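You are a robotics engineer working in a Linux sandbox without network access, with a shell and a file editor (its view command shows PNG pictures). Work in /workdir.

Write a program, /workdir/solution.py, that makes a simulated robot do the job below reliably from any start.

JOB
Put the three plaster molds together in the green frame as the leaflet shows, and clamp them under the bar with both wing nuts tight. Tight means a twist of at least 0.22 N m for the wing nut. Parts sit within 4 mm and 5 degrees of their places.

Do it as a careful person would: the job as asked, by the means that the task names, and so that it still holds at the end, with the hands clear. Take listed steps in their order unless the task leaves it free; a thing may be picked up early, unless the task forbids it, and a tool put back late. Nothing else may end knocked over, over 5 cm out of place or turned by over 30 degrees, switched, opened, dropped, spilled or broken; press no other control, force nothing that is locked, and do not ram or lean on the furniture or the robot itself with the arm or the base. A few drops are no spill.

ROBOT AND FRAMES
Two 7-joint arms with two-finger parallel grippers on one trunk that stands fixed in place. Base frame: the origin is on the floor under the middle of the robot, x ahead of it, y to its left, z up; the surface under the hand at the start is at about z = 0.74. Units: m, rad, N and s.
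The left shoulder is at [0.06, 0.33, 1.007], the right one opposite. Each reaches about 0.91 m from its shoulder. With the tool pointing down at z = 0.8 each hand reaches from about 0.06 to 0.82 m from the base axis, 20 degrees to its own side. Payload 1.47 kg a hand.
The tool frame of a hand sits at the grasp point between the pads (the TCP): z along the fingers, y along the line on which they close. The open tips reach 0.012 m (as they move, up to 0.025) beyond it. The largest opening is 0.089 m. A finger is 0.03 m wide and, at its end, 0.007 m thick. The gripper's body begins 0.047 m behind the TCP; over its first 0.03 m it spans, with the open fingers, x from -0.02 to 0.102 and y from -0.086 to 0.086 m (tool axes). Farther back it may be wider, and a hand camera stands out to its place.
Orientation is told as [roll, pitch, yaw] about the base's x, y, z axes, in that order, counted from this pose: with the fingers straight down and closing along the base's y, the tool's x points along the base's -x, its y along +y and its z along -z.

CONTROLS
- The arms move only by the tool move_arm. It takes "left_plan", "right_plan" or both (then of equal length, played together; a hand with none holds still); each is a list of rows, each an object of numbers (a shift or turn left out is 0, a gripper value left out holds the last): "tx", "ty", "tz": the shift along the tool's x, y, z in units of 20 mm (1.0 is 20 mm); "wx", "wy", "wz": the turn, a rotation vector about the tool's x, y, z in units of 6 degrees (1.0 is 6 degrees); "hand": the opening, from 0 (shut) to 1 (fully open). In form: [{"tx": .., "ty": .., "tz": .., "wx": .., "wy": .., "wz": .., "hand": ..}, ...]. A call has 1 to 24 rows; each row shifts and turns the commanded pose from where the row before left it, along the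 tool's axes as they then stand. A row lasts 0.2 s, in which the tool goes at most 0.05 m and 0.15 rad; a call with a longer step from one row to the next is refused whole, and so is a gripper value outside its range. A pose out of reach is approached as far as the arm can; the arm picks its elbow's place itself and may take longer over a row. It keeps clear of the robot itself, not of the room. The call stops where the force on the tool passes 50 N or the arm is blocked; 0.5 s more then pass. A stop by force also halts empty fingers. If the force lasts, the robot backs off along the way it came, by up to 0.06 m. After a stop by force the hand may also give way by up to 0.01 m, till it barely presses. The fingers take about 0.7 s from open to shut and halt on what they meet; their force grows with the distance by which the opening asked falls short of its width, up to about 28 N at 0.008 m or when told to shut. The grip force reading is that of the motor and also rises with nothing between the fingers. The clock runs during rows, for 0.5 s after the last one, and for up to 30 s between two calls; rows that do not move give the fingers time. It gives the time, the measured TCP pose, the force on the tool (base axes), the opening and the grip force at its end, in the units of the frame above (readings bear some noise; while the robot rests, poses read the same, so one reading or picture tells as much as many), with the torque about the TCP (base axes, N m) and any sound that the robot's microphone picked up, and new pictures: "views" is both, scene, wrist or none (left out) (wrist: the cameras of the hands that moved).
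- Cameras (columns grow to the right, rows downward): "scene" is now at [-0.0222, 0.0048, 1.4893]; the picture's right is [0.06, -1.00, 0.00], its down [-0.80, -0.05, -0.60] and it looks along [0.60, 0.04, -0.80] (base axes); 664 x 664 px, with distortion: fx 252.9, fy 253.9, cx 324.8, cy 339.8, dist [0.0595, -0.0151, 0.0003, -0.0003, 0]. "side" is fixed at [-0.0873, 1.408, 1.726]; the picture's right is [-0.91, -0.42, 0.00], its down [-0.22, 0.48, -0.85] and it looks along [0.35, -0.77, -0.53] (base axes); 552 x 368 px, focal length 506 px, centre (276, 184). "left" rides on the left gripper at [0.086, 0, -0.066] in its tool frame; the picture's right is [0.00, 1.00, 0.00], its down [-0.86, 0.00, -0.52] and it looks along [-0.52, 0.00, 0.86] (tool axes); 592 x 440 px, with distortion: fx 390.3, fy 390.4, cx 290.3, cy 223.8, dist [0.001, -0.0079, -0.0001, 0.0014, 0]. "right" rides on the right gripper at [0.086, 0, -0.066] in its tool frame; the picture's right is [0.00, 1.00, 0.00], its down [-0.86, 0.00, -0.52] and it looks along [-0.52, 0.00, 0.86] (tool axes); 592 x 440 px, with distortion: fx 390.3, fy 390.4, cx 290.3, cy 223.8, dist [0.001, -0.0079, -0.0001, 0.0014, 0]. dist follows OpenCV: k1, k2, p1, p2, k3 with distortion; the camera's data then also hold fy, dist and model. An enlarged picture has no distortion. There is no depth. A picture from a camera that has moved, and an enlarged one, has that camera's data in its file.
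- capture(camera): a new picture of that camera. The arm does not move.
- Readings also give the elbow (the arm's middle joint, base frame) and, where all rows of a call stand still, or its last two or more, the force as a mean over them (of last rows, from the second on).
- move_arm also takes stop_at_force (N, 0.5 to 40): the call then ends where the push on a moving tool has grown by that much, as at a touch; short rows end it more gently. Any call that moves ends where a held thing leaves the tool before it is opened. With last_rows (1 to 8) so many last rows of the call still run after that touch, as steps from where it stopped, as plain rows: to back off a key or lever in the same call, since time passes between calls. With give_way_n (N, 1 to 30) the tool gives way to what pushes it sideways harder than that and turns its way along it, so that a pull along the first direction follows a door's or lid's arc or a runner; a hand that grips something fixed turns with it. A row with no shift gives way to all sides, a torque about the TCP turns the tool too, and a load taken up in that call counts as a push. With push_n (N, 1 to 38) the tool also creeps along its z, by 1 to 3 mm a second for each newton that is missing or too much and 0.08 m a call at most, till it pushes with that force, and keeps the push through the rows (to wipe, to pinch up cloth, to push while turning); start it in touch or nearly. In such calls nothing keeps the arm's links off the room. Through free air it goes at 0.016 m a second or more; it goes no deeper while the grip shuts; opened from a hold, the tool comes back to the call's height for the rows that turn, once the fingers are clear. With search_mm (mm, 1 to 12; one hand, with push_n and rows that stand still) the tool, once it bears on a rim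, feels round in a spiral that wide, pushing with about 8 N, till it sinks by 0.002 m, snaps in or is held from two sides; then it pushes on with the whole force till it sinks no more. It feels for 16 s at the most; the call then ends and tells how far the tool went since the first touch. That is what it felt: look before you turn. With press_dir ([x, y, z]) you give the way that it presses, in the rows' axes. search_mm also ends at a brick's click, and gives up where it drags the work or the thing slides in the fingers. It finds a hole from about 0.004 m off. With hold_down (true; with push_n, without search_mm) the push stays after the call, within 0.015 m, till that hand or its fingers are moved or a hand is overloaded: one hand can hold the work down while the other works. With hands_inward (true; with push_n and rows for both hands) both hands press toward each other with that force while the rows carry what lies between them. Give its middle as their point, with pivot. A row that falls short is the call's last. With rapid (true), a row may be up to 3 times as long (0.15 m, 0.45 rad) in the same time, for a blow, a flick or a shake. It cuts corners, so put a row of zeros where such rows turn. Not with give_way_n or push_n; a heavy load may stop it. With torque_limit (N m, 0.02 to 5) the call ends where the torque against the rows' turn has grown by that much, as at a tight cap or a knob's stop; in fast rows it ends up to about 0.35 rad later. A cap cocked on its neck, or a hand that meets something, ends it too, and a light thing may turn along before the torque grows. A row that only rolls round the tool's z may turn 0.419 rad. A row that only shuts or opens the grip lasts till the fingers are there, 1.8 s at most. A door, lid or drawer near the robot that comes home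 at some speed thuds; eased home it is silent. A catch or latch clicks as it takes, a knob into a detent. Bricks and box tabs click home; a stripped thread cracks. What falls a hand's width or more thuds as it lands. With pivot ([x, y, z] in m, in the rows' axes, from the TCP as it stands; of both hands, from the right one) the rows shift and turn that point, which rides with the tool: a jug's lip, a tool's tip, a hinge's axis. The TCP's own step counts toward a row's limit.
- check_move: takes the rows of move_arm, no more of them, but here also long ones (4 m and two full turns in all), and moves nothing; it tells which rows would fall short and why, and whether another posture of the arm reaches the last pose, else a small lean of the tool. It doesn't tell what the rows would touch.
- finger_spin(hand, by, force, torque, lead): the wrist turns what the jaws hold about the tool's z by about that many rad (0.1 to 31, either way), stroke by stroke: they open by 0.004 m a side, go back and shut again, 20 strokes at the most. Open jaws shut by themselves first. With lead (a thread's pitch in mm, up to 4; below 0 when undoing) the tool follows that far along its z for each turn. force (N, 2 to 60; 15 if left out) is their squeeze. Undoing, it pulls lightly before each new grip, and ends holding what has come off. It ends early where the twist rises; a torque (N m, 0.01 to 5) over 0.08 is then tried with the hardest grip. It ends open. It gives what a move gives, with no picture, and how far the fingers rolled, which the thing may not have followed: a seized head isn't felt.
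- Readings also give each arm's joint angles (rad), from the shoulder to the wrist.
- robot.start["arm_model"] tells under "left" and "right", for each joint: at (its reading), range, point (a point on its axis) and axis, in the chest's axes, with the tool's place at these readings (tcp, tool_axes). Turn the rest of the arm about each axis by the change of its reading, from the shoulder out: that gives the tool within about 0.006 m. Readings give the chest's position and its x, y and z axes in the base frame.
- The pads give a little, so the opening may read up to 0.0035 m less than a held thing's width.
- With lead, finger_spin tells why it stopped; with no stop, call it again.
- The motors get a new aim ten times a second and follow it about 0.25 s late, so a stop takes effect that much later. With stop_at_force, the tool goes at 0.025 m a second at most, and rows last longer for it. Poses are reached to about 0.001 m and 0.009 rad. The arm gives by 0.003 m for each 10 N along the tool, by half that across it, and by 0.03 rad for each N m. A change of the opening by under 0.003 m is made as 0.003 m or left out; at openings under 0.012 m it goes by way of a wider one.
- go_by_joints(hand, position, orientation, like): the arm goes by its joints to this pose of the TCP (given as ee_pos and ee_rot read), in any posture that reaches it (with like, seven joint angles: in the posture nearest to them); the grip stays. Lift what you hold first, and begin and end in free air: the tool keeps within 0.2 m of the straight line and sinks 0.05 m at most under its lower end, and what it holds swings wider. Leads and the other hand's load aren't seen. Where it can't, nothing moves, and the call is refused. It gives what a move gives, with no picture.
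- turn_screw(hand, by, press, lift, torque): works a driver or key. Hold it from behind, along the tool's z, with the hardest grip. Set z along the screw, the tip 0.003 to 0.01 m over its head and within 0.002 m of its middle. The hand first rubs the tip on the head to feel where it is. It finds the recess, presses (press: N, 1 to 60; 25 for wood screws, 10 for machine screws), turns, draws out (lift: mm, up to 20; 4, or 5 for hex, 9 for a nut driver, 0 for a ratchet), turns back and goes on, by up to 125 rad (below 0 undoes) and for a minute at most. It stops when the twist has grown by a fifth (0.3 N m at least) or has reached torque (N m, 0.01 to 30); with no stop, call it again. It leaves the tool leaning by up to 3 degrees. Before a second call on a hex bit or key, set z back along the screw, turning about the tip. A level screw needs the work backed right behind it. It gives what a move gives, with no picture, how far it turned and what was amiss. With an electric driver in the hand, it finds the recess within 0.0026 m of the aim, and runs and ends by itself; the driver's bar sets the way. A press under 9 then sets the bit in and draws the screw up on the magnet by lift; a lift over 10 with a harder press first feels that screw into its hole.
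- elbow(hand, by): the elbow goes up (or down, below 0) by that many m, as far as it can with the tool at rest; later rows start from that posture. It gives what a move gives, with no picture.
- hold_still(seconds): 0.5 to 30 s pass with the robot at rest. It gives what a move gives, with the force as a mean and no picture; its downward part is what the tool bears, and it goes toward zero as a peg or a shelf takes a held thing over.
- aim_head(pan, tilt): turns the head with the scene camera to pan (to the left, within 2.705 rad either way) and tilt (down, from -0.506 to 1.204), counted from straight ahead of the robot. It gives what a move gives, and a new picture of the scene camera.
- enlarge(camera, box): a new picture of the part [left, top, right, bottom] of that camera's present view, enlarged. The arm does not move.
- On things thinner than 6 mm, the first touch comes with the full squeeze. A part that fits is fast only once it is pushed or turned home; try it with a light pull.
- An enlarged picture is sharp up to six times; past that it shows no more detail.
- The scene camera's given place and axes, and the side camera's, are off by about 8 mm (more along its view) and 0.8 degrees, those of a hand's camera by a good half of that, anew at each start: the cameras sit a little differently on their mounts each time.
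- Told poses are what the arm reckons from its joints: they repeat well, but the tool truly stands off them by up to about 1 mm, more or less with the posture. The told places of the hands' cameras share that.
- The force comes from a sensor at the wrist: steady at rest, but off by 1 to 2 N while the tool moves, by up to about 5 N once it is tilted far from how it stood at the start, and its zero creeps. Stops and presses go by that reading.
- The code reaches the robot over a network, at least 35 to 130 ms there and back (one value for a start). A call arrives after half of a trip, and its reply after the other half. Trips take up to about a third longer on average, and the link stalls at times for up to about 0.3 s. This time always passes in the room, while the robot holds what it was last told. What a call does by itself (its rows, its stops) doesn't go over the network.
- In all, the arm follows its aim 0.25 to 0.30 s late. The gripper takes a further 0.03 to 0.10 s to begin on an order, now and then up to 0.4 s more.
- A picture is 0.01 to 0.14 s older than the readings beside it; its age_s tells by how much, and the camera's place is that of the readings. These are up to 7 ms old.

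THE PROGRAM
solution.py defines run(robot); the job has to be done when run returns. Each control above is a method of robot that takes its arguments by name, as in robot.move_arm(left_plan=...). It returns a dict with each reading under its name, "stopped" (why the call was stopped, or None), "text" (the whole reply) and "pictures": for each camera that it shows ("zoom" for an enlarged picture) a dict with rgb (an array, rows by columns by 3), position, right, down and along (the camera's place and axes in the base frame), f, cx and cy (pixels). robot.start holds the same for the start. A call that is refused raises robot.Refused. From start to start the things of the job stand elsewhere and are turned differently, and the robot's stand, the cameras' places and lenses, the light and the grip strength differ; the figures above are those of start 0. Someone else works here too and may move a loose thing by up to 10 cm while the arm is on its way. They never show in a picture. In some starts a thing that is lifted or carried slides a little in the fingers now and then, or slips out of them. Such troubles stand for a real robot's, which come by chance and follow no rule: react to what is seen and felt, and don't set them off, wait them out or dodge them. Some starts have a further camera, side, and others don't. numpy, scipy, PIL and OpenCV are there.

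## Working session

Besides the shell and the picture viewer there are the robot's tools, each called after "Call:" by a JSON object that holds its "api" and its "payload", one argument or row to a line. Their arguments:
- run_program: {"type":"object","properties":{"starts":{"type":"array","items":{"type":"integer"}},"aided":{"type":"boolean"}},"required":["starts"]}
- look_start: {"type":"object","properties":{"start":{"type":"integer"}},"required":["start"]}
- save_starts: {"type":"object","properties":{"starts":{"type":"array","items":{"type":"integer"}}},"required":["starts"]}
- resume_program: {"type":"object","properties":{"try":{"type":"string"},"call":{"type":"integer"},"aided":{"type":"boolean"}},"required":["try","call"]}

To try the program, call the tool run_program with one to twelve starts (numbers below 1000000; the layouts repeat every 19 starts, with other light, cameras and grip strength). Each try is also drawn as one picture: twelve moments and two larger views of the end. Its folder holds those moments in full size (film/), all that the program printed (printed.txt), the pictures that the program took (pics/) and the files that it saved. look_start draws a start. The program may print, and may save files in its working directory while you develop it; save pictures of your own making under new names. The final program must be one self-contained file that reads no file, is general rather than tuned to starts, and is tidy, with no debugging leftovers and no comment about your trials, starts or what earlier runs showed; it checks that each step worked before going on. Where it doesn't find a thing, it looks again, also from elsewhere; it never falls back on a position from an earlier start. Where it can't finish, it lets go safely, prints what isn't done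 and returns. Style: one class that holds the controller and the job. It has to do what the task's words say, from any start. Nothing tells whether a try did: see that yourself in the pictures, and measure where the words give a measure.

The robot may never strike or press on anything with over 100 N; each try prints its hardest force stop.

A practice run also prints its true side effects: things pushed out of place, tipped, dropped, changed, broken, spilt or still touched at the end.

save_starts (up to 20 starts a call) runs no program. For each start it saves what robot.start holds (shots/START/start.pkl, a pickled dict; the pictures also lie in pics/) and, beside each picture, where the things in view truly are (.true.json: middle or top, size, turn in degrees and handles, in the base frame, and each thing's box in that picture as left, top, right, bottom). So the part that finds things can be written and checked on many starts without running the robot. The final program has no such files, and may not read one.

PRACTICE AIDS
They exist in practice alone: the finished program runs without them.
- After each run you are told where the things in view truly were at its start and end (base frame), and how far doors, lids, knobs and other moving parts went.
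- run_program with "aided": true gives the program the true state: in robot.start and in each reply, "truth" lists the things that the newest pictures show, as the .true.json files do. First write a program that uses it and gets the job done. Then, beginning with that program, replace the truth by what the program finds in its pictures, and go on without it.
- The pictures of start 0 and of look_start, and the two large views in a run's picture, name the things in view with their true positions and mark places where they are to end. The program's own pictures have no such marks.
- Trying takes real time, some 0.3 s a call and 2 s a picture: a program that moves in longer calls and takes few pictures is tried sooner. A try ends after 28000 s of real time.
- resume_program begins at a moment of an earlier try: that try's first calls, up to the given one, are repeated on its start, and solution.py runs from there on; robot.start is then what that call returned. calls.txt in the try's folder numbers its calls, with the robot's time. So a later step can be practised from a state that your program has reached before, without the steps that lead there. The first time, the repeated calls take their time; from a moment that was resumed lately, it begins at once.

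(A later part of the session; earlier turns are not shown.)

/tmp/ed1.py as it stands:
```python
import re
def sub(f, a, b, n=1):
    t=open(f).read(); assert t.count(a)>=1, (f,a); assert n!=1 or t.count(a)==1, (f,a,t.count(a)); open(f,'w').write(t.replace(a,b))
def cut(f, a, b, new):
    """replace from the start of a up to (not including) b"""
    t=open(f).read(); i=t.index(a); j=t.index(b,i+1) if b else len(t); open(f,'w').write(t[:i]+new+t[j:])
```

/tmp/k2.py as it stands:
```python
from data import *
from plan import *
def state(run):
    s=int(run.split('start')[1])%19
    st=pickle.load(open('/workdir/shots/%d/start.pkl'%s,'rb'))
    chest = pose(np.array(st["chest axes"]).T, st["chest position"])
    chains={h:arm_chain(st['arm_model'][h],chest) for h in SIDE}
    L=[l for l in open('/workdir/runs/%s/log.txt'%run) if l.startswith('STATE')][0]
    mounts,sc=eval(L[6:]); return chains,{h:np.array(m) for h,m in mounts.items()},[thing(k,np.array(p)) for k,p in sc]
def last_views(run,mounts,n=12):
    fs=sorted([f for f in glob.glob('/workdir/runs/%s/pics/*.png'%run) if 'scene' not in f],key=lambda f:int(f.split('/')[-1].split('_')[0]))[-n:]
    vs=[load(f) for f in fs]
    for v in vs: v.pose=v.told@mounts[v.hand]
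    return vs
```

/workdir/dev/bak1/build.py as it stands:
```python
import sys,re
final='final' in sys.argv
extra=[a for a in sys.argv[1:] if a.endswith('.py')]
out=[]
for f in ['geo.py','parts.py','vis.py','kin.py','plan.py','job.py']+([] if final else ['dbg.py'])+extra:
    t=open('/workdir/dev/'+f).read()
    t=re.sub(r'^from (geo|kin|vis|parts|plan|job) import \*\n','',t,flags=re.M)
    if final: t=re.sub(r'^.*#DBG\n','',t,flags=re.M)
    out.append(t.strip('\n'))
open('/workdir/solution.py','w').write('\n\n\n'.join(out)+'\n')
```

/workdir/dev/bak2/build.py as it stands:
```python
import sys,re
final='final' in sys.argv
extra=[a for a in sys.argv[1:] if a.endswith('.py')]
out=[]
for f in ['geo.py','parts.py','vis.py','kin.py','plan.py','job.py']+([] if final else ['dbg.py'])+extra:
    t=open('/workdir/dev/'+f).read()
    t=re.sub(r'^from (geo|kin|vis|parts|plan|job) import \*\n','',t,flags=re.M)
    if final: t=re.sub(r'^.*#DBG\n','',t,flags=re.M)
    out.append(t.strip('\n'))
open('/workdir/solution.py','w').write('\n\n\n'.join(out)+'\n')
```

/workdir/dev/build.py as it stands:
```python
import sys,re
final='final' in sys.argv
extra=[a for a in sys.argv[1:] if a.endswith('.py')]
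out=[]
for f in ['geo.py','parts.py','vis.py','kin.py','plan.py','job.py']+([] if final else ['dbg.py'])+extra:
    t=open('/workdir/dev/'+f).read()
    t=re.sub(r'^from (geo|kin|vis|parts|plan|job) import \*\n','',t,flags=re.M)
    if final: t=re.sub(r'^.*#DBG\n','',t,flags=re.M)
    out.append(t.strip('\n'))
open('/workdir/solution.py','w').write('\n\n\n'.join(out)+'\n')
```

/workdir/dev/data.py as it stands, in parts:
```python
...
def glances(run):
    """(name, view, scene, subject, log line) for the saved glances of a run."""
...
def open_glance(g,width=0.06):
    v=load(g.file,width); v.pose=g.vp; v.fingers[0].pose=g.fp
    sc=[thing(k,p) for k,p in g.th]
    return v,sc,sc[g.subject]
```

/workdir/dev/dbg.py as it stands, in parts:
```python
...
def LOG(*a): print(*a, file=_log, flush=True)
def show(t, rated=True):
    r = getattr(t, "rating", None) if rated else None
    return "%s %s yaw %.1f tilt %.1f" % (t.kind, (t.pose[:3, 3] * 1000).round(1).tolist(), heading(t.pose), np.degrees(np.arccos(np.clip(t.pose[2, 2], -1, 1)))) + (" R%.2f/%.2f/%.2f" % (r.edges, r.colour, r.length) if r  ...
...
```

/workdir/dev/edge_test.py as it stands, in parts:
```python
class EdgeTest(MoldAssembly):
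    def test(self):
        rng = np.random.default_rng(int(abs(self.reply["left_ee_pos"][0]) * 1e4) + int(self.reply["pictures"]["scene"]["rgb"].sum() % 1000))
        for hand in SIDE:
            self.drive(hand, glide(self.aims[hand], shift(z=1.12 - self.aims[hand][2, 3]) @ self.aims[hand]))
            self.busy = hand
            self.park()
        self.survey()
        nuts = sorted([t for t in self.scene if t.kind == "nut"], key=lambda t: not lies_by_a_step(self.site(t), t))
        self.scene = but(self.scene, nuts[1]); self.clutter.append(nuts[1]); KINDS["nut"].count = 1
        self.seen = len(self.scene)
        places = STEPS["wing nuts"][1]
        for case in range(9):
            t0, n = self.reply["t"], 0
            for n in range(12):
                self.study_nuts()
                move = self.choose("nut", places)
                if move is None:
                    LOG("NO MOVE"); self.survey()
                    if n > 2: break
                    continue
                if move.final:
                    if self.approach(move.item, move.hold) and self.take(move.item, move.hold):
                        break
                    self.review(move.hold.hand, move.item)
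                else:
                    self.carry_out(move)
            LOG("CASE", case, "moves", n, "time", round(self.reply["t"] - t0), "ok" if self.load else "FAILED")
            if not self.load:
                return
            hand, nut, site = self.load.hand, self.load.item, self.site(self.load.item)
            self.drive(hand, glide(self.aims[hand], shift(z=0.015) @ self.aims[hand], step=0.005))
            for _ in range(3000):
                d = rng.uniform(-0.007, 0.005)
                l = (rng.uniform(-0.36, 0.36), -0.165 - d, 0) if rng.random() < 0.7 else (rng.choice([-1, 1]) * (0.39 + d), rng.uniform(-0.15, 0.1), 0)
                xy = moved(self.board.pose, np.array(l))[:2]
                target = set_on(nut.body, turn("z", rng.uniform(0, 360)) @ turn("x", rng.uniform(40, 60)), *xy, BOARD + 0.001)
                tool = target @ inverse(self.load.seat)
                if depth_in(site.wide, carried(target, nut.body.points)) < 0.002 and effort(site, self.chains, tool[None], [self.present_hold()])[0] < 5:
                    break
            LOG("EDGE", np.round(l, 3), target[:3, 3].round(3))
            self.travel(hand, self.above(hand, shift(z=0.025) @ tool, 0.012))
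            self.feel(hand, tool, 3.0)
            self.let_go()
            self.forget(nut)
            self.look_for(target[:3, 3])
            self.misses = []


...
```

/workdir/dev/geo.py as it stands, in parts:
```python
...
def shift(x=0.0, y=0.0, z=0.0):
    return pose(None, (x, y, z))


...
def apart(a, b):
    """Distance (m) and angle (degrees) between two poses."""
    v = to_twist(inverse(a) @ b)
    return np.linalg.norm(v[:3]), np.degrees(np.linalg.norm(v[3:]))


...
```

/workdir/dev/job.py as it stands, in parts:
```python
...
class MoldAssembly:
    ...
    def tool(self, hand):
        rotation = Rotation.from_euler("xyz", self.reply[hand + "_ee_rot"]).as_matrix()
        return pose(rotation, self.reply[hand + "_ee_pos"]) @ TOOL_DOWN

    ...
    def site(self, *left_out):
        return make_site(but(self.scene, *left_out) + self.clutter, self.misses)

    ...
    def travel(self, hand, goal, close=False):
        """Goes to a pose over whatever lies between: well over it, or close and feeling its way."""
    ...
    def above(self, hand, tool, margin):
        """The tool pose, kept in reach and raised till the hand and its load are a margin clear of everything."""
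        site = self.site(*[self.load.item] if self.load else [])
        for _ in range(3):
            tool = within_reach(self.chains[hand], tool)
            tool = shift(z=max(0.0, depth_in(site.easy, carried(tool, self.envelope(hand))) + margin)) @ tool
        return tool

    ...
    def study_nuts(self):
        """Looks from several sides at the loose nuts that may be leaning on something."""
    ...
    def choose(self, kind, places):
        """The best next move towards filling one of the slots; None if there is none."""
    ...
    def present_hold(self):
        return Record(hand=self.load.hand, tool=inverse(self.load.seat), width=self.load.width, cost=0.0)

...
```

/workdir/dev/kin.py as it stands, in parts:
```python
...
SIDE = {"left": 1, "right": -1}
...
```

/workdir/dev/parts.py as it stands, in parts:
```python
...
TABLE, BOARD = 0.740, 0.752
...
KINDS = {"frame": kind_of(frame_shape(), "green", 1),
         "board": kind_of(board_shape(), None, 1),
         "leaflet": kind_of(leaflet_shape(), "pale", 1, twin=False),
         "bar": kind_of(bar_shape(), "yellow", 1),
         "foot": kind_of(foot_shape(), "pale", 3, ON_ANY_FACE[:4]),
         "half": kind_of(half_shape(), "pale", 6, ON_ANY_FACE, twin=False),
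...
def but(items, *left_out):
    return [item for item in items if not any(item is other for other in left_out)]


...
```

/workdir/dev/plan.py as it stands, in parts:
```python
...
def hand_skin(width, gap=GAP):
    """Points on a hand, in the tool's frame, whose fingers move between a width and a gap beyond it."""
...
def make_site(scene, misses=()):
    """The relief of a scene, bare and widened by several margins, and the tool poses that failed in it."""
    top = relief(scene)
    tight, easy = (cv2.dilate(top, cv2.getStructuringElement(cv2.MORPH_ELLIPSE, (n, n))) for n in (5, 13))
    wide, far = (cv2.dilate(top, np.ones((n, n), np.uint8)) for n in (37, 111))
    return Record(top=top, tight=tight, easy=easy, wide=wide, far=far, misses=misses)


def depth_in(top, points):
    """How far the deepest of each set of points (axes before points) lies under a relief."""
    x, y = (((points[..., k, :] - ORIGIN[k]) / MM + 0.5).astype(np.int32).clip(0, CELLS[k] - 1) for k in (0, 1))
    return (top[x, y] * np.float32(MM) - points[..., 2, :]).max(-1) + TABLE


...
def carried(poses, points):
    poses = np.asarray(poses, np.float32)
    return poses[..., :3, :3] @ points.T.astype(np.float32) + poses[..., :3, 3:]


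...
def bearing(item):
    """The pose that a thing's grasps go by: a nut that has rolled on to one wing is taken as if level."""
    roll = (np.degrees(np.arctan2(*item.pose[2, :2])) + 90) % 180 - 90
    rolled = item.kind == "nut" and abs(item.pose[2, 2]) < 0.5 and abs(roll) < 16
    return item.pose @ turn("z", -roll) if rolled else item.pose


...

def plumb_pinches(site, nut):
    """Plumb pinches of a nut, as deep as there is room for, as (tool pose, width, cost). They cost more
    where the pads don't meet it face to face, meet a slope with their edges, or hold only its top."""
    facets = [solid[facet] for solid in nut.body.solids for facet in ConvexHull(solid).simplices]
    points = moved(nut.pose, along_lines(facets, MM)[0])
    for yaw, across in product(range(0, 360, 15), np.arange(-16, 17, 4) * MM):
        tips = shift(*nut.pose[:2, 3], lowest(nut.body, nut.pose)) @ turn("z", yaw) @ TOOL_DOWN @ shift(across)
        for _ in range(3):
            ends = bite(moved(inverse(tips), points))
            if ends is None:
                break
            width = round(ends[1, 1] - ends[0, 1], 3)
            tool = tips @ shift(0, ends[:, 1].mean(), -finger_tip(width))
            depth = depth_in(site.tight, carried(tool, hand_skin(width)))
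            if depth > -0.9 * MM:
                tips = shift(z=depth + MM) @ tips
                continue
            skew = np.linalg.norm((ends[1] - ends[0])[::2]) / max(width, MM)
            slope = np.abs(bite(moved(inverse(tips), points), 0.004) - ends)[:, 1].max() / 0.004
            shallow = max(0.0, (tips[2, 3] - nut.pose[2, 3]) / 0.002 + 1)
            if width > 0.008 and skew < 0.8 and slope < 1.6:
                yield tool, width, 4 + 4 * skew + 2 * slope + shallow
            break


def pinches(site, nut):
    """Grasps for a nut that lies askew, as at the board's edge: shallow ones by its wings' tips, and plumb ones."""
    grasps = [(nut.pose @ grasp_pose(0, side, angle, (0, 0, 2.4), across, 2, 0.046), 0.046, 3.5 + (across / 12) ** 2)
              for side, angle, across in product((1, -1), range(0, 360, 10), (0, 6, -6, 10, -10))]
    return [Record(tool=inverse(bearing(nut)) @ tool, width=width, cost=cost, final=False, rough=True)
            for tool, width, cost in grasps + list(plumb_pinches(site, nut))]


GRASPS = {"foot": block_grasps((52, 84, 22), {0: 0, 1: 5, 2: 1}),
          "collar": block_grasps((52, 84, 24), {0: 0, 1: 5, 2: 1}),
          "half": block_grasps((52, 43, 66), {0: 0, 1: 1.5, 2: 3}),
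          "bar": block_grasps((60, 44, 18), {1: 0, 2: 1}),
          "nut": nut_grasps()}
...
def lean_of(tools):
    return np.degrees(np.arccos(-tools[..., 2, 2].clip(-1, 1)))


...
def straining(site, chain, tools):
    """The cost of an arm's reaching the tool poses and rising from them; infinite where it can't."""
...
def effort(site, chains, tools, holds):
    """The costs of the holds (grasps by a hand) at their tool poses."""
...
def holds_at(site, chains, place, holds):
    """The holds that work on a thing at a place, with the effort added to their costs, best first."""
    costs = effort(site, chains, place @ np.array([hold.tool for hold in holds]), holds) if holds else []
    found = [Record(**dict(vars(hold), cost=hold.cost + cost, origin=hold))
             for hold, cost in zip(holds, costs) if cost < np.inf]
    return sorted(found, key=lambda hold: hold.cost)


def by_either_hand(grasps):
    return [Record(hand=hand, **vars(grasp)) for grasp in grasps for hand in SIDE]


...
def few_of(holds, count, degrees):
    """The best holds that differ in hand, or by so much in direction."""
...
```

```bash
cd /workdir/runs && for r in 023_start47 023_start48; do echo == $r; ../dev/lg $r | awk '/^STUDY|^MOVE/{p=1} p' | grep -v "elbow\|  off\| study \|depths" | sed 's/ c0\.[0-9]* l0\.[0-9]*//; s/moved \[.*\] dz/dz/' | cut -c1-150 | head -64; done
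```

```text
== 023_start47
STUDY 3 nut [278.4, 65.9, 750.6] yaw 129.7 tilt 86.3 -> nut [279.5, 65.4, 751.5] yaw 129.1 tilt 84.7 0.76 t 141.3
MOVE nut [279.5, 65.4, 751.5] yaw 129.1 tilt 84.7 right park 12.1 w 0.029 rough lean 0 63 to [ 0.5   -0.27   0.767] t 141.3
  g004  nut [279.2, 66.9, 751.5] yaw 128.4 tilt 84.7 e0.72 dz -1.5
  stop stopped in row 11 (right hand): force [ 0.1 -0.1  0.8] [ 0.   -0.01  0.  ]
  floor at -1.5 1.2
  width 0.0128 0.029 [ 0.5 -0.4 -1. ]
  g005 held nut [499.1, -270.9, 792.7] yaw 159.0 tilt 24.9 e0.33 dz -0.4
  stop stopped in row 6 (right hand): force [-0.3 -0.6 -0.4] [ 0.19  0.02 -0.08]
  down at [-0.3  0.2  9.9]
  g006  nut [500.9, -276.9, 764.0] yaw 169.5 tilt 0.0 e0.77 dz 0.3
  g007  nut [500.7, -277.0, 764.0] yaw 169.2 tilt 0.0 e0.76 dz 0.1
  width 0.004 0.0033 [0.3 0.9 0.3]
CASE 0 moves 1 time 115 ok
EDGE [ 0.39  -0.141  0.   ] [ 0.309 -0.339  0.767]
  forget nut [309.3, -339.0, 767.2] yaw 80.8 tilt 57.7 R0.59/0.91/1.22
LOOK FOR [ 0.309 -0.339  0.767] ['nut'] t 217.7
  found nut [324.8, -349.3, 750.4] yaw 102.6 tilt 86.1 R0.74/0.86/0.73
STUDY 3 nut [324.8, -349.3, 750.4] yaw 102.6 tilt 86.1 -> nut [325.0, -348.9, 750.0] yaw 103.3 tilt 85.2 0.82 t 265.2
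MOVE nut [325.0, -348.9, 750.0] yaw 103.3 tilt 85.2 right park 13.8 w 0.033 rough lean 0 58 to [ 0.5   -0.27   0.767] t 265.2
  g011  nut [324.3, -349.1, 750.0] yaw 103.4 tilt 85.2 e0.73 dz -0.2
  stop stopped in row 12 (right hand): force [ 0.  -0.2  0.8] [0.03 0.03 0.01]
  floor at -1.9 1.4
  stop stopped in row 1 (right hand): the force on the tool passed its limit at 50 N (the readings are from after the stop) [-0.3 -5.9  2.4] [-0.16  0
  width 0.0044 0.033 [ 4.7  1.2 -5.8]
  g012 held nut [493.0, -258.0, 784.9] yaw -141.8 tilt 32.6 e0.40 dz 4.1
  anew 3.5 [ 0.5   -0.27   0.767] 63
  g013 held nut [497.6, -276.8, 791.7] yaw -125.7 tilt 32.8 e0.50 dz -1.8
  down at [-0.3  0.5 -5.2]
  g014  nut [492.5, -263.3, 764.0] yaw 98.2 tilt 0.0 e0.75 dz -2.9
  g015  nut [492.2, -264.1, 764.0] yaw 98.1 tilt 0.0 e0.85 dz 0.8
  width 0.004 0.0033 [ 0.2 -0.1 -0.1]
CASE 1 moves 1 time 84 ok
EDGE [ 0.329 -0.165  0.   ] [ 0.285 -0.278  0.768]
  forget nut [285.6, -277.1, 768.1] yaw 68.0 tilt 46.8 R0.74/0.86/0.73
LOOK FOR [ 0.285 -0.278  0.768] ['nut'] t 335.0
  found nut [263.9, -273.0, 752.0] yaw 93.3 tilt 0.0 R0.75/0.75/0.66
MOVE nut [263.9, -273.0, 752.0] yaw 93.3 tilt 0.0 right park 2.8 w 0.046  lean 15 15 to [ 0.5   -0.27   0.764] t 357.9
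  g016  nut [264.0, -273.2, 752.0] yaw 92.6 tilt 0.0 e0.81 dz 0.2
  stop stopped in row 12 (right hand): force [ 0.2 -0.3  1.6] [0. 0. 0.]
  floor at -5.8 2.3
  width 0.0455 0.046 [ 1.6 -0.1  3.1]
  g017 held nut [500.4, -268.1, 792.0] yaw 0.9 tilt 0.6 e0.93 dz 0.4
  stop stopped in row 12 (right hand): force [ 0.3 -0.3  0.3] [0.04 0.02 0.03]
  down at [1.7 1.9 0. ]
  g018  nut [500.7, -268.8, 764.0] yaw -0.1 tilt 0.0 e0.81 dz -0.1
  g019  nut [501.0, -268.8, 764.0] yaw -0.2 tilt 0.0 e0.77 dz 0.1
  width 0.004 0.0033 [-0.1  0.3 -0. ]
CASE 2 moves 1 time 50 ok
EDGE [-0.055 -0.158  0.   ] [0.292 0.106 0.768]
  forget nut [291.4, 105.7, 768.2] yaw -85.7 tilt 44.7 R0.75/0.75/0.66
LOOK FOR [0.292 0.106 0.768] ['nut'] t 426.2
  found nut [319.5, 201.9, 759.2] yaw -17.0 tilt 119.0 R0.70/0.90/0.74
STUDY 3 nut [319.5, 201.9, 759.2] yaw -17.0 tilt 119.0 -> nut [319.3, 201.2, 759.9] yaw -16.5 tilt 119.3 0.86 t 475.4
MOVE half [350.8, 291.1, 785.0] yaw -90.1 tilt 0.0 left park 1.9 w 0.052  lean 15 15 to [0.35  0.325 0.785] t 475.4
  g023  half [349.9, 290.5, 785.0] yaw -90.0 tilt 0.0 e0.81 c1.00 l0.57 dz 1.0
  width 0.0519 0.052 [ 0.4  0.4 -0.1]
  g024 held half [348.1, 326.1, 810.1] yaw -100.1 tilt 0.4 e0.99 dz 0.9
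  stop stopped in row 11 (left hand): force [ 0.  -0.4  0.3] [ 0.07 -0.01 -0.01]
  down at [-1.3  0.8 -0.1]
  g025  half [349.4, 325.8, 785.0] yaw -100.2 tilt 0.0 e0.82 c1.00 l0.62 dz 1.4
STUDY 3 nut [318.5, 201.1, 759.2] yaw -17.1 tilt 119.0 -> nut [319.3, 201.6, 759.9] yaw -16.5 tilt 119.3 0.87 t 522.8
MOVE half [422.4, 263.9, 785.0] yaw -88.3 tilt 0.0 left park 0.5 w 0.052  lean 0 0 to [0.435 0.285 0.785] t 522.8
  g029  half [422.2, 264.0, 785.0] yaw -88.6 tilt 0.0 e0.84 c1.00 l0.59 dz 1.1
  width 0.0519 0.052 [0.1 0.6 0.2]
== 023_start48
STUDY 3 nut [339.8, -161.4, 754.6] yaw 179.4 tilt 136.4 -> nut [341.3, -163.6, 757.3] yaw -179.0 tilt 140.8 0.87 t 139.3
MOVE nut [341.3, -163.6, 757.3] yaw -179.0 tilt 140.8 right park 16.2 w 0.042 rough lean 0 51 to [0.375 0.02  0.76 ] t 139.3
  g004  nut [341.4, -163.4, 757.3] yaw -179.3 tilt 140.8 e0.79 dz -0.6
  stop stopped in row 12 (right hand): force [-0.5  0.   0.7] [-0.01 -0.03 -0.01]
  floor at -2.7 2.1
  width 0.0428 0.042 [0.2 0.5 0.2]
  g005 held nut [372.5, 21.0, 784.0] yaw -147.6 tilt 93.9 e0.84 dz -3.7
  anew 8.6 [ 0.485 -0.37   0.76 ] 46
  g006 held nut [484.4, -370.6, 785.0] yaw 100.8 tilt 97.5 e0.87 dz -4.2
  stop stopped in row 11 (right hand): force [ 0.2 -0.1 -0.2] [ 0.05 -0.04 -0.02]
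  down at [-0.5 -0.3  0.5]
  g007  nut [484.2, -369.4, 759.9] yaw 100.8 tilt 97.3 e0.77 dz -1.4
MOVE nut [484.2, -369.4, 759.9] yaw 100.8 tilt 97.3 right park 6.7 w 0.046  lean 12 66 to [ 0.485 -0.37   0.767] t 188.8
  g008  nut [484.2, -369.5, 759.9] yaw 101.0 tilt 97.3 e0.72 dz -1.7
  stop stopped in row 12 (right hand): force [-0.6  0.   0. ] [-0.01 -0.12  0.  ]
  floor at -3.7 2.4
  width 0.0456 0.046 [ 0.4 -0.2  1.3]
  g009 held nut [484.7, -372.2, 791.8] yaw -169.0 tilt 32.0 e0.85 dz -1.2
  anew 5.4 [ 0.485 -0.37   0.767] 65
  g010 held nut [485.6, -370.4, 792.3] yaw 178.5 tilt 33.3 e0.91 dz 0.5
  stop stopped in row 12 (right hand): force [ 0.1 -0.1 -0.1] [ 0.08  0.   -0.04]
  down at [-0.1  0.  -0.3]
  g011  nut [484.8, -379.3, 764.0] yaw 179.8 tilt 0.0 e0.81 dz 1.1
  g012  nut [485.2, -379.0, 764.0] yaw 179.7 tilt 0.0 e0.76 dz -0.3
  width 0.004 0.0033 [-0.   0.2 -0.1]
CASE 0 moves 2 time 156 ok
EDGE [-0.31  -0.165  0.   ] [0.335 0.26  0.768]
  stop stopped in row 1 (right hand): force [-0.3  0.3  0.5] [-0.04 -0.09  0.04]
  forget nut [291.1, 167.3, 809.6] yaw 112.3 tilt 44.9 R0.53/0.78/1.14
LOOK FOR [0.335 0.26  0.768] ['nut'] t 259.1
  forget half [379.7, 219.4, 785.0] yaw -167.2 tilt 0.0 R0.84/0.95/2.52
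  found half [385.4, 220.7, 785.0] yaw -166.8 tilt 0.0 R0.83/0.83/2.10
  found nut [364.3, 116.6, 759.2] yaw 131.7 tilt 119.0 R0.63/0.84/0.78
STUDY 3 nut [364.3, 116.6, 759.2] yaw 131.7 tilt 119.0 -> nut [363.8, 116.7, 759.3] yaw 132.1 tilt 119.4 0.82 t 311.2
MOVE half [385.4, 220.7, 785.0] yaw -166.8 tilt 0.0 left park 0.8 w 0.052  lean 0 0 to [0.55  0.265 0.785] t 311.2
  g016  half [384.9, 221.0, 785.0] yaw -166.8 tilt 0.0 e0.90 c1.00 l0.59 dz 0.8
  width 0.0521 0.052 [ 0.1  0.1 -0.3]
  g017 held half [549.1, 265.9, 809.4] yaw -0.2 tilt 0.5 e0.96 dz 0.4
  stop stopped in row 11 (left hand): force [ 0.7 -0.6  0.2] [0.1  0.17 0.03]
  down at [-0.9  0.7  0.2]
  g018  half [549.1, 266.0, 785.0] yaw -0.4 tilt 0.0 e0.90 dz 0.5
NO MOVE
SURVEY t 349.7
STUDY 3 nut [363.9, 116.4, 759.2] yaw 131.8 tilt 119.0 -> nut [363.8, 116.7, 759.4] yaw 132.1 tilt 119.5 0.8 t 454.8
NO MOVE
SURVEY t 454.8
STUDY 3 nut [363.9, 116.6, 759.2] yaw 131.6 tilt 119.0 -> nut [364.0, 116.6, 759.4] yaw 132.1 tilt 119.4 0.82 t 557.4
NO MOVE
SURVEY t 557.4
CASE 1 moves 3 time 348 FAILED
END t 634.5
```

```bash
cd /workdir/dev && cat > /tmp/w6.py <<'E'
exec(open('/tmp/k2.py').read())
import plan
src=open('/workdir/dev/plan.py').read()
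f=src[src.index('def plumb_pinches'):src.index('def pinches')].replace('yield tool, width, 4 + 4 * skew + 2 * slope + shallow','yield tool, width, (skew,slope,shallow,yaw,across*1000,(tips[2,3]-TABLE)*1000)')
exec(f)
for run,n in (('023_start47',4),('023_start47',11),('023_start48',4),('022_start44',66)):
    chains,mounts,_=state(run)
    v,sc,nut=open_glance(glances('/workdir/runs/'+run)['g%03d'%n]); site=make_site(but(sc,nut))
    print(run,show(nut))
    P=[p for p in plumb_pinches(site,nut) if p[2][3]<180]
    P.sort(key=lambda p:4*p[2][0]+2*p[2][1]+p[2][2])
    for t,w,q in P[:6]: print('   w%.3f skew %.2f slope %.2f shallow %.1f yaw %d across %d tips %.1f'%(w,*q))
    H=holds_at(site,chains,bearing(nut),by_either_hand(GRASPS['nut']+pinches(site,nut)))
    print('   holds',len(H),[(h.hand[0],h.width,int(h.rough),round(float(h.cost),1),int(lean_of(bearing(nut)@h.tool))) for h in few_of(H,7,10)])
E
./py /tmp/w6.py 2>&1 | sed 's/np.float64//g'
```

```text
023_start47 nut    [279.2   66.87 751.54] yaw 128.4 up [-0.39  0.92  0.09] tilt 84.7
   w0.038 skew 0.13 slope 0.34 shallow 0.0 yaw 0 across 12 tips 1.0
   w0.037 skew 0.28 slope 0.21 shallow 0.0 yaw 0 across 16 tips 1.0
   w0.013 skew 0.09 slope 0.26 shallow 1.7 yaw 120 across -16 tips 13.0
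   w0.036 skew 0.13 slope 0.20 shallow 1.7 yaw 75 across 16 tips 13.0
   w0.036 skew 0.16 slope 0.20 shallow 1.7 yaw 75 across -4 tips 13.0
   w0.036 skew 0.16 slope 0.20 shallow 1.7 yaw 75 across 0 tips 13.0
   holds 329 [('r', (0.037), 1, 6.4, 0), ('r', (0.037), 1, 6.4, 0), ('l', (0.037), 1, 7.1, 0), ('l', (0.037), 1, 7.1, 0), ('r', (0.013), 1, 7.4, 0), ('r', (0.013), 1, 7.4, 0), ('r', (0.036), 1, 7.5, 0)]
023_start47 nut    [ 324.32 -349.09  750.04] yaw 103.4 up [0.36 0.93 0.08] tilt 85.2
   w0.021 skew 0.59 slope 0.00 shallow 0.0 yaw 120 across 16 tips 1.0
   w0.024 skew 0.63 slope 0.00 shallow 0.0 yaw 105 across 16 tips 1.0
   w0.031 skew 0.54 slope 0.55 shallow 0.0 yaw 75 across 16 tips 1.0
   w0.036 skew 0.10 slope 0.25 shallow 2.5 yaw 150 across -16 tips 13.0
   w0.036 skew 0.10 slope 0.25 shallow 2.5 yaw 150 across -12 tips 13.0
   w0.036 skew 0.10 slope 0.25 shallow 2.5 yaw 150 across -8 tips 13.0
   holds 155 [('r', (0.021), 1, 9.3, 0), ('r', (0.021), 1, 9.3, 0), ('r', (0.024), 1, 9.5, 0), ('r', (0.024), 1, 9.5, 0), ('r', (0.036), 1, 9.6, 0), ('r', (0.036), 1, 9.6, 0), ('r', (0.027), 1, 9.7, 0)]
023_start48 nut    [ 341.37 -163.42  757.34] yaw -179.3 up [-0.34  0.53 -0.77] tilt 140.8
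   w0.021 skew 0.04 slope 0.00 shallow 0.0 yaw 0 across 4 tips 13.0
   w0.021 skew 0.04 slope 0.00 shallow 0.0 yaw 0 across 8 tips 13.0
   w0.021 skew 0.04 slope 0.00 shallow 0.0 yaw 0 across 12 tips 13.0
   w0.021 skew 0.06 slope 0.05 shallow 0.0 yaw 150 across -12 tips 13.0
   w0.021 skew 0.08 slope 0.01 shallow 0.0 yaw 165 across -12 tips 13.0
   w0.019 skew 0.01 slope 0.21 shallow 0.0 yaw 165 across -16 tips 13.0
   holds 275 [('l', 0.046, 0, 2.9, 20), ('l', (0.021), 1, 4.9, 0), ('l', (0.021), 1, 4.9, 0), ('l', (0.021), 1, 5.1, 0), ('l', (0.021), 1, 5.1, 0), ('l', (0.021), 1, 5.1, 0), ('l', (0.02), 1, 5.3, 0)]
022_start44 nut    [ 319.07 -345.82  751.51] yaw -163.5 up [-0.09  0.98  0.18] tilt 79.4
   w0.041 skew 0.07 slope 0.36 shallow 0.0 yaw 90 across 12 tips 1.0
   w0.037 skew 0.01 slope 0.80 shallow 0.0 yaw 90 across 16 tips 1.0
   w0.037 skew 0.08 slope 0.14 shallow 1.7 yaw 150 across 12 tips 13.0
   w0.037 skew 0.08 slope 0.14 shallow 1.7 yaw 150 across 16 tips 13.0
   w0.037 skew 0.08 slope 0.49 shallow 1.7 yaw 150 across -4 tips 13.0
   w0.037 skew 0.08 slope 0.49 shallow 1.7 yaw 150 across 0 tips 13.0
   holds 51 [('r', (0.037), 1, 8.1, 0), ('r', (0.037), 1, 8.1, 0), ('r', (0.037), 1, 8.5, 0), ('r', (0.037), 1, 8.5, 0), ('r', (0.035), 1, 9.5, 0), ('r', (0.022), 1, 10.1, 0), ('r', (0.022), 1, 10.1, 0)]
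```

```bash
cd /workdir/dev && cat > /tmp/e32.py <<'E'
exec(open('/tmp/ed1.py').read())
sub('plan.py','4 + 4 * skew + 2 * slope + shallow','4 + 10 * skew + 3 * slope + 1.5 * shallow')
sub('edge_test.py','''        self.scene = but(self.scene, nuts[1]); self.clutter.append(nuts[1]); KINDS["nut"].count = 1
''','''        spare = nuts[1].pose
''')
sub('edge_test.py','''                self.study_nuts()
                move = self.choose("nut", places)
''','''                other = min([t for t in self.scene if t.kind == "nut"], key=lambda t: apart(t.pose, spare)[0])
                self.scene = but(self.scene, other); self.clutter.append(other)
                self.study_nuts()
                move = self.choose("nut", places)
                self.scene.append(self.clutter.pop())
''')
sub('edge_test.py','''            for _ in range(3000):
''','''            for _ in range(6000):
''')
sub('edge_test.py','''[self.present_hold()])[0] < 5:
                    break
            LOG("EDGE", np.round(l, 3), target[:3, 3].round(3))
            self.travel(hand, self.above(hand, shift(z=0.025) @ tool, 0.012))
''','''[self.present_hold()])[0] < 4 and xy[1] * SIDE[hand] > -0.05:
                    if self.travel(hand, self.above(hand, shift(z=0.025) @ tool, 0.012)):
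                        break
            else:
                return
            LOG("EDGE", np.round(l, 3), target[:3, 3].round(3))
''')
sub('edge_test.py','d = rng.uniform(-0.007, 0.005)','d = rng.uniform(-0.009, 0.003)')
sub('edge_test.py','rng.uniform(40, 60)','rng.uniform(45, 65)')
sub('edge_test.py','range(9)','range(10)')
E
python /tmp/e32.py; python build.py edge_test.py; cat > elg <<'E'
#!/bin/bash
../dev/lg $1 | awk '/^STUDY|^MOVE/{p=1} p' | grep "^STUDY\|^MOVE\|^CASE\|width\|limit\|NO MOVE\|left the\|found\|Error" | grep -v "0.0033 \[" | sed 's/ to \[.*//; s/STUDY . nut .* -> /STUDY /; s/ t [0-9.]*$//' | cut -c1-120
E
chmod +x elg
```

```text
(no output)
```

Call:
{"api": "run_program", "payload": {
  "starts": [47,48,46]
}}

```text
start 47: the program ran to its end; ended at 215 s after 77 calls; force stops 0; side effects: mold nut is still touched; picture: runs/024_start47/film.png
truly, at the start (base frame, m): mold foot middle [0.622, 0.39, 0.762], turned 139.0 degrees; mold half middle [0.584, 0.276, 0.785], turned -111.0 degrees; mold half middle [0.551, -0.19, 0.785], turned 90.0 degrees; mold collar middle [0.598, -0.367, 0.759], turned -178.0 degrees; mold foot middle [0.45, 0.385, 0.763], turned -90.0 degrees; mold half middle [0.421, 0.264, 0.785], turned -88.0 degrees; mold half middle [0.316, -0.108, 0.785], turned -41.0 degrees; mold collar middle [0.505, -0.381, 0.752], turned -77.0 degrees; mold foot middle [0.338, 0.434, 0.763], turned -83.0 degrees; mold half middle [0.349, 0.29, 0.785], turned -90.0 degrees; mold half middle [0.351, -0.19, 0.785], turned 90.0 degrees; mold collar middle [0.387, -0.255, 0.764], turned 89.0 degrees; clamp bar middle [0.39, 0.05, 0.761], turned -90.0 degrees; wing nut middle [0.319, 0.201, 0.759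], turned -17.0 degrees; wing nut middle [0.279, 0.065, 0.751], turned 129.0 degrees; mold frame middle [0.51, 0.05, 0.821], turned -90.0 degrees
truly, at the end (base frame, m): mold foot middle [0.622, 0.39, 0.762], turned 139.0 degrees; mold half middle [0.584, 0.276, 0.785], turned -111.0 degrees; mold half middle [0.551, -0.19, 0.785], turned 90.0 degrees; mold collar middle [0.598, -0.367, 0.759], turned -178.0 degrees; mold foot middle [0.45, 0.385, 0.763], turned -90.0 degrees; mold half middle [0.421, 0.264, 0.785], turned -88.0 degrees; mold half middle [0.316, -0.108, 0.785], turned -41.0 degrees; mold collar middle [0.505, -0.381, 0.752], turned -77.0 degrees; mold foot middle [0.338, 0.434, 0.763], turned -83.0 degrees; mold half middle [0.349, 0.29, 0.785], turned -90.0 degrees; mold half middle [0.351, -0.19, 0.785], turned 90.0 degrees; mold collar middle [0.387, -0.255, 0.764], turned 89.0 degrees; clamp bar middle [0.39, 0.05, 0.761], turned -90.0 degrees; wing nut middle [0.319, 0.201, 0.759], turned -17.0 degrees; wing nut middle [0.535, -0.293, 0.779], turned -51.0 degrees; mold frame middle [0.51, 0.05, 0.821], turned -90.0 degrees

start 48: the program ran to its end; ended at 245 s after 92 calls; force stops 0; side effects: mold nut is still touched; picture: runs/024_start48/film.png
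truly, at the start (base frame, m): mold foot middle [0.679, 0.306, 0.76], turned -98.0 degrees; mold half middle [0.586, 0.175, 0.785], turned 37.0 degrees; mold half middle [0.582, -0.279, 0.785], turned -149.0 degrees; mold collar middle [0.615, -0.385, 0.764], turned -90.0 degrees; mold foot middle [0.441, 0.31, 0.763], turned 52.0 degrees; mold half middle [0.483, 0.178, 0.785], turned -64.0 degrees; mold half middle [0.465, -0.285, 0.785], turned 30.0 degrees; mold collar middle [0.39, -0.485, 0.758], turned 9.0 degrees; mold foot middle [0.348, 0.318, 0.763], turned 172.0 degrees; mold half middle [0.377, 0.215, 0.785], turned -167.0 degrees; mold half middle [0.353, -0.26, 0.785], turned -35.0 degrees; mold collar middle [0.624, -0.482, 0.758], turned 18.0 degrees; clamp bar middle [0.44, -0.05, 0.761], turned -90.0 degrees; wing nut middle [0.364, 0.116, 0.759], turned 132.0 degrees; wing nut middle [0.342, -0.163, 0.757], turned -179.0 degrees; mold board middle [0.5, -0.05, 0.746], turned -90.0 degrees
truly, at the end (base frame, m): mold foot middle [0.68, 0.306, 0.76], turned -98.0 degrees; mold half middle [0.586, 0.175, 0.785], turned 37.0 degrees; mold half middle [0.582, -0.279, 0.785], turned -149.0 degrees; mold collar middle [0.615, -0.385, 0.764], turned -90.0 degrees; mold foot middle [0.441, 0.31, 0.763], turned 52.0 degrees; mold half middle [0.483, 0.178, 0.785], turned -64.0 degrees; mold half middle [0.465, -0.285, 0.785], turned 30.0 degrees; mold collar middle [0.39, -0.485, 0.758], turned 9.0 degrees; mold foot middle [0.348, 0.318, 0.763], turned 172.0 degrees; mold half middle [0.377, 0.215, 0.785], turned -167.0 degrees; mold half middle [0.353, -0.26, 0.785], turned -35.0 degrees; mold collar middle [0.624, -0.482, 0.758], turned 18.0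 degrees; clamp bar middle [0.44, -0.05, 0.761], turned -90.0 degrees; wing nut middle [0.364, 0.116, 0.759], turned 132.0 degrees; wing nut middle [0.483, -0.379, 0.778], turned 161.0 degrees; mold board middle [0.5, -0.05, 0.746], turned -90.0 degrees

start 46: the program ran to its end; ended at 226 s after 86 calls; force stops 0; side effects: mold nut is still touched; picture: runs/024_start46/film.png
truly, at the start (base frame, m): mold foot middle [0.682, 0.434, 0.758], turned -179.0 degrees; mold half middle [0.647, 0.315, 0.785], turned -146.0 degrees; mold half middle [0.625, -0.127, 0.785], turned -79.0 degrees; mold collar middle [0.614, -0.312, 0.759], turned -91.0 degrees; mold foot middle [0.5, 0.435, 0.763], turned -90.0 degrees; mold half middle [0.517, 0.321, 0.785], turned -148.0 degrees; mold half middle [0.342, -0.098, 0.785], turned -92.0 degrees; mold collar middle [0.516, -0.299, 0.761], turned 91.0 degrees; mold foot middle [0.366, 0.5, 0.761], turned 165.0 degrees; mold half middle [0.384, 0.393, 0.785], turned 93.0 degrees; mold half middle [0.411, -0.122, 0.785], turned -129.0 degrees; mold collar middle [0.385, -0.235, 0.764], turned -90.0 degrees; clamp bar middle [0.44, 0.1, 0.761], turned -90.0 degrees; wing nut middle [0.334, 0.098, 0.757], turned -172.0 degrees; wing nut middle [0.351, 0.263, 0.759], turned 120.0 degrees; mold board middle [0.5, 0.1, 0.746], turned -90.0 degrees
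truly, at the end (base frame, m): mold foot middle [0.682, 0.434, 0.758], turned -179.0 degrees; mold half middle [0.647, 0.315, 0.785], turned -146.0 degrees; mold half middle [0.625, -0.127, 0.785], turned -80.0 degrees; mold collar middle [0.614, -0.312, 0.759], turned -91.0 degrees; mold foot middle [0.5, 0.435, 0.763], turned -90.0 degrees; mold half middle [0.517, 0.321, 0.785], turned -149.0 degrees; mold half middle [0.342, -0.098, 0.785], turned -92.0 degrees; mold collar middle [0.516, -0.299, 0.761], turned 91.0 degrees; mold foot middle [0.366, 0.5, 0.761], turned 165.0 degrees; mold half middle [0.384, 0.393, 0.785], turned 93.0 degrees; mold half middle [0.411, -0.122, 0.785], turned -129.0 degrees; mold collar middle [0.385, -0.235, 0.764], turned -90.0 degrees; clamp bar middle [0.44, 0.1, 0.761], turned -90.0 degrees; wing nut middle [0.334, 0.098, 0.757], turned -172.0 degrees; wing nut middle [0.595, 0.388, 0.779], turned 9.0 degrees; mold frame middle [0.56, 0.1, 0.821], turned -90.0 degrees
```

```bash
cd /workdir/dev && cat > /tmp/e33.py <<'E'
exec(open('/tmp/ed1.py').read())
sub('edge_test.py','effort(site, self.chains, tool[None], [self.present_hold()])[0] < 4 and','depth_in(site.tight, carried(tool, hand_skin(0.004, 0.008))) < -0.001 and straining(site, self.chains[hand], tool[None])[0] < 1.5 and')
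sub('edge_test.py','rng.uniform(45, 65)','rng.uniform(40, 58)')
E
python /tmp/e33.py; python build.py edge_test.py; cd ../runs; for r in 024_start4[678]; do ../dev/elg $r; done
```

```text
STUDY nut [351.1, 264.3, 759.5] yaw 120.2 tilt 118.9 0.86
MOVE nut [351.1, 264.3, 759.5] yaw 120.2 tilt 118.9 left park 9.3 w 0.046  lean 19 2
  width 0.046 0.046 [ 0.7 -0.1  0.3]
MOVE nut [597.3, 381.4, 759.9] yaw -139.5 tilt 97.3 left park 5.5 w 0.046  lean 49 26
  width 0.046 0.046 [-0.2 -0.3  0.4]
CASE 0 moves 2 time 141 ok
STUDY nut [279.5, 65.5, 751.5] yaw 128.6 tilt 84.3 0.74
MOVE nut [279.5, 65.5, 751.5] yaw 128.6 tilt 84.3 right park 14.2 w 0.036 rough lean 0 53
  width 0.0141 0.036 [ 2.3 -5.7 -5.3]
  found nut [534.6, -291.4, 764.0] yaw 129.4 tilt 0.0 R0.72/0.78/0.74
CASE 0 moves 1 time 123 ok
STUDY nut [341.2, -163.6, 757.2] yaw -179.0 tilt 140.8 0.87
MOVE nut [341.2, -163.6, 757.2] yaw -179.0 tilt 140.8 right park 17.0 w 0.042 rough lean 0 51
  width 0.0428 0.042 [ 0.7  0.5 -0.1]
MOVE nut [485.2, -369.3, 759.9] yaw 98.1 tilt 97.3 right park 6.7 w 0.046  lean 12 66
  width 0.0456 0.046 [0.7 0.1 1.2]
CASE 0 moves 2 time 154 ok
```

Call:
{"api": "run_program", "payload": {
  "starts": [44,46]
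}}

```text
start 44: the program ran to its end; ended at 691 s after 247 calls; force stops 0; side effects: mold nut is still touched; picture: runs/025_start44/film.png
truly, at the start (base frame, m): mold foot middle [0.625, 0.395, 0.761], turned 57.0 degrees; mold half middle [0.601, 0.265, 0.785], turned 148.0 degrees; mold half middle [0.662, -0.218, 0.773], turned 137.0 degrees; mold collar middle [0.581, -0.32, 0.764], turned -33.0 degrees; mold foot middle [0.45, 0.385, 0.763], turned -90.0 degrees; mold half middle [0.449, 0.29, 0.785], turned -90.0 degrees; mold half middle [0.468, -0.16, 0.785], turned 96.0 degrees; mold collar middle [0.45, -0.285, 0.764], turned -90.0 degrees; mold foot middle [0.303, 0.429, 0.763], turned 169.0 degrees; mold half middle [0.303, 0.329, 0.785], turned 81.0 degrees; mold half middle [0.337, -0.193, 0.785], turned -107.0 degrees; mold collar middle [0.401, -0.381, 0.758], turned 175.0 degrees; clamp bar middle [0.39, 0.05, 0.761], turned -90.0 degrees; wing nut middle [0.338, 0.262, 0.759], turned 40.0 degrees; wing nut middle [0.32, -0.344, 0.753], turned -163.0 degrees; mold frame middle [0.51, 0.05, 0.821], turned -90.0 degrees
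truly, at the end (base frame, m): mold foot middle [0.626, 0.395, 0.761], turned 57.0 degrees; mold half middle [0.601, 0.265, 0.785], turned 148.0 degrees; mold half middle [0.662, -0.218, 0.773], turned 137.0 degrees; mold collar middle [0.581, -0.32, 0.764], turned -33.0 degrees; mold foot middle [0.45, 0.385, 0.763], turned -90.0 degrees; mold half middle [0.449, 0.29, 0.785], turned -90.0 degrees; mold half middle [0.468, -0.16, 0.785], turned 96.0 degrees; mold collar middle [0.45, -0.285, 0.764], turned -90.0 degrees; mold foot middle [0.303, 0.429, 0.763], turned 169.0 degrees; mold half middle [0.303, 0.329, 0.785], turned 81.0 degrees; mold half middle [0.337, -0.193, 0.785], turned -107.0 degrees; mold collar middle [0.402, -0.381, 0.758], turned 175.0 degrees; clamp bar middle [0.395, 0.052, 0.761], turned -90.0 degrees; wing nut middle [0.338, 0.262, 0.759], turned 40.0 degrees; wing nut middle [0.164, 0.015, 0.06], turned 43.0 degrees

start 46: the program ran to its end; ended at 1440 s after 545 calls; force stops 0; side effects: none; picture: runs/025_start46/film.png
truly, at the start (base frame, m): mold foot middle [0.682, 0.434, 0.758], turned -179.0 degrees; mold half middle [0.647, 0.315, 0.785], turned -146.0 degrees; mold half middle [0.625, -0.127, 0.785], turned -79.0 degrees; mold collar middle [0.614, -0.312, 0.759], turned -91.0 degrees; mold foot middle [0.5, 0.435, 0.763], turned -90.0 degrees; mold half middle [0.517, 0.321, 0.785], turned -148.0 degrees; mold half middle [0.342, -0.098, 0.785], turned -92.0 degrees; mold collar middle [0.516, -0.299, 0.761], turned 91.0 degrees; mold foot middle [0.366, 0.5, 0.761], turned 165.0 degrees; mold half middle [0.384, 0.393, 0.785], turned 93.0 degrees; mold half middle [0.411, -0.122,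 0.785], turned -129.0 degrees; mold collar middle [0.385, -0.235, 0.764], turned -90.0 degrees; clamp bar middle [0.44, 0.1, 0.761], turned -90.0 degrees; wing nut middle [0.334, 0.098, 0.757], turned -172.0 degrees; wing nut middle [0.351, 0.263, 0.759], turned 120.0 degrees; mold board middle [0.5, 0.1, 0.746], turned -90.0 degrees
truly, at the end (base frame, m): mold foot middle [0.682, 0.434, 0.758], turned -179.0 degrees; mold half middle [0.647, 0.315, 0.785], turned -146.0 degrees; mold half middle [0.626, -0.127, 0.785], turned -79.0 degrees; mold collar middle [0.614, -0.312, 0.758], turned -90.0 degrees; mold foot middle [0.5, 0.435, 0.763], turned -90.0 degrees; mold half middle [0.517, 0.321, 0.785], turned -148.0 degrees; mold half middle [0.119, -0.174, 0.068], turned 48.0 degrees; mold collar middle [0.516, -0.3, 0.761], turned 91.0 degrees; mold foot middle [0.367, 0.5, 0.761], turned 165.0 degrees; mold half middle [0.384, 0.393, 0.785], turned 93.0 degrees; mold half middle [0.389, -0.11, 0.773], turned -128.0 degrees; mold collar middle [0.388, -0.242, 0.764], turned -89.0 degrees; clamp bar middle [0.449, 0.103, 0.761], turned -87.0 degrees; wing nut middle [0.335, 0.105, 0.758], turned -170.0 degrees; wing nut middle [0.315, 0.012, 0.751], turned -77.0 degrees; mold board middle [0.5, 0.1, 0.746], turned -90.0 degrees
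```

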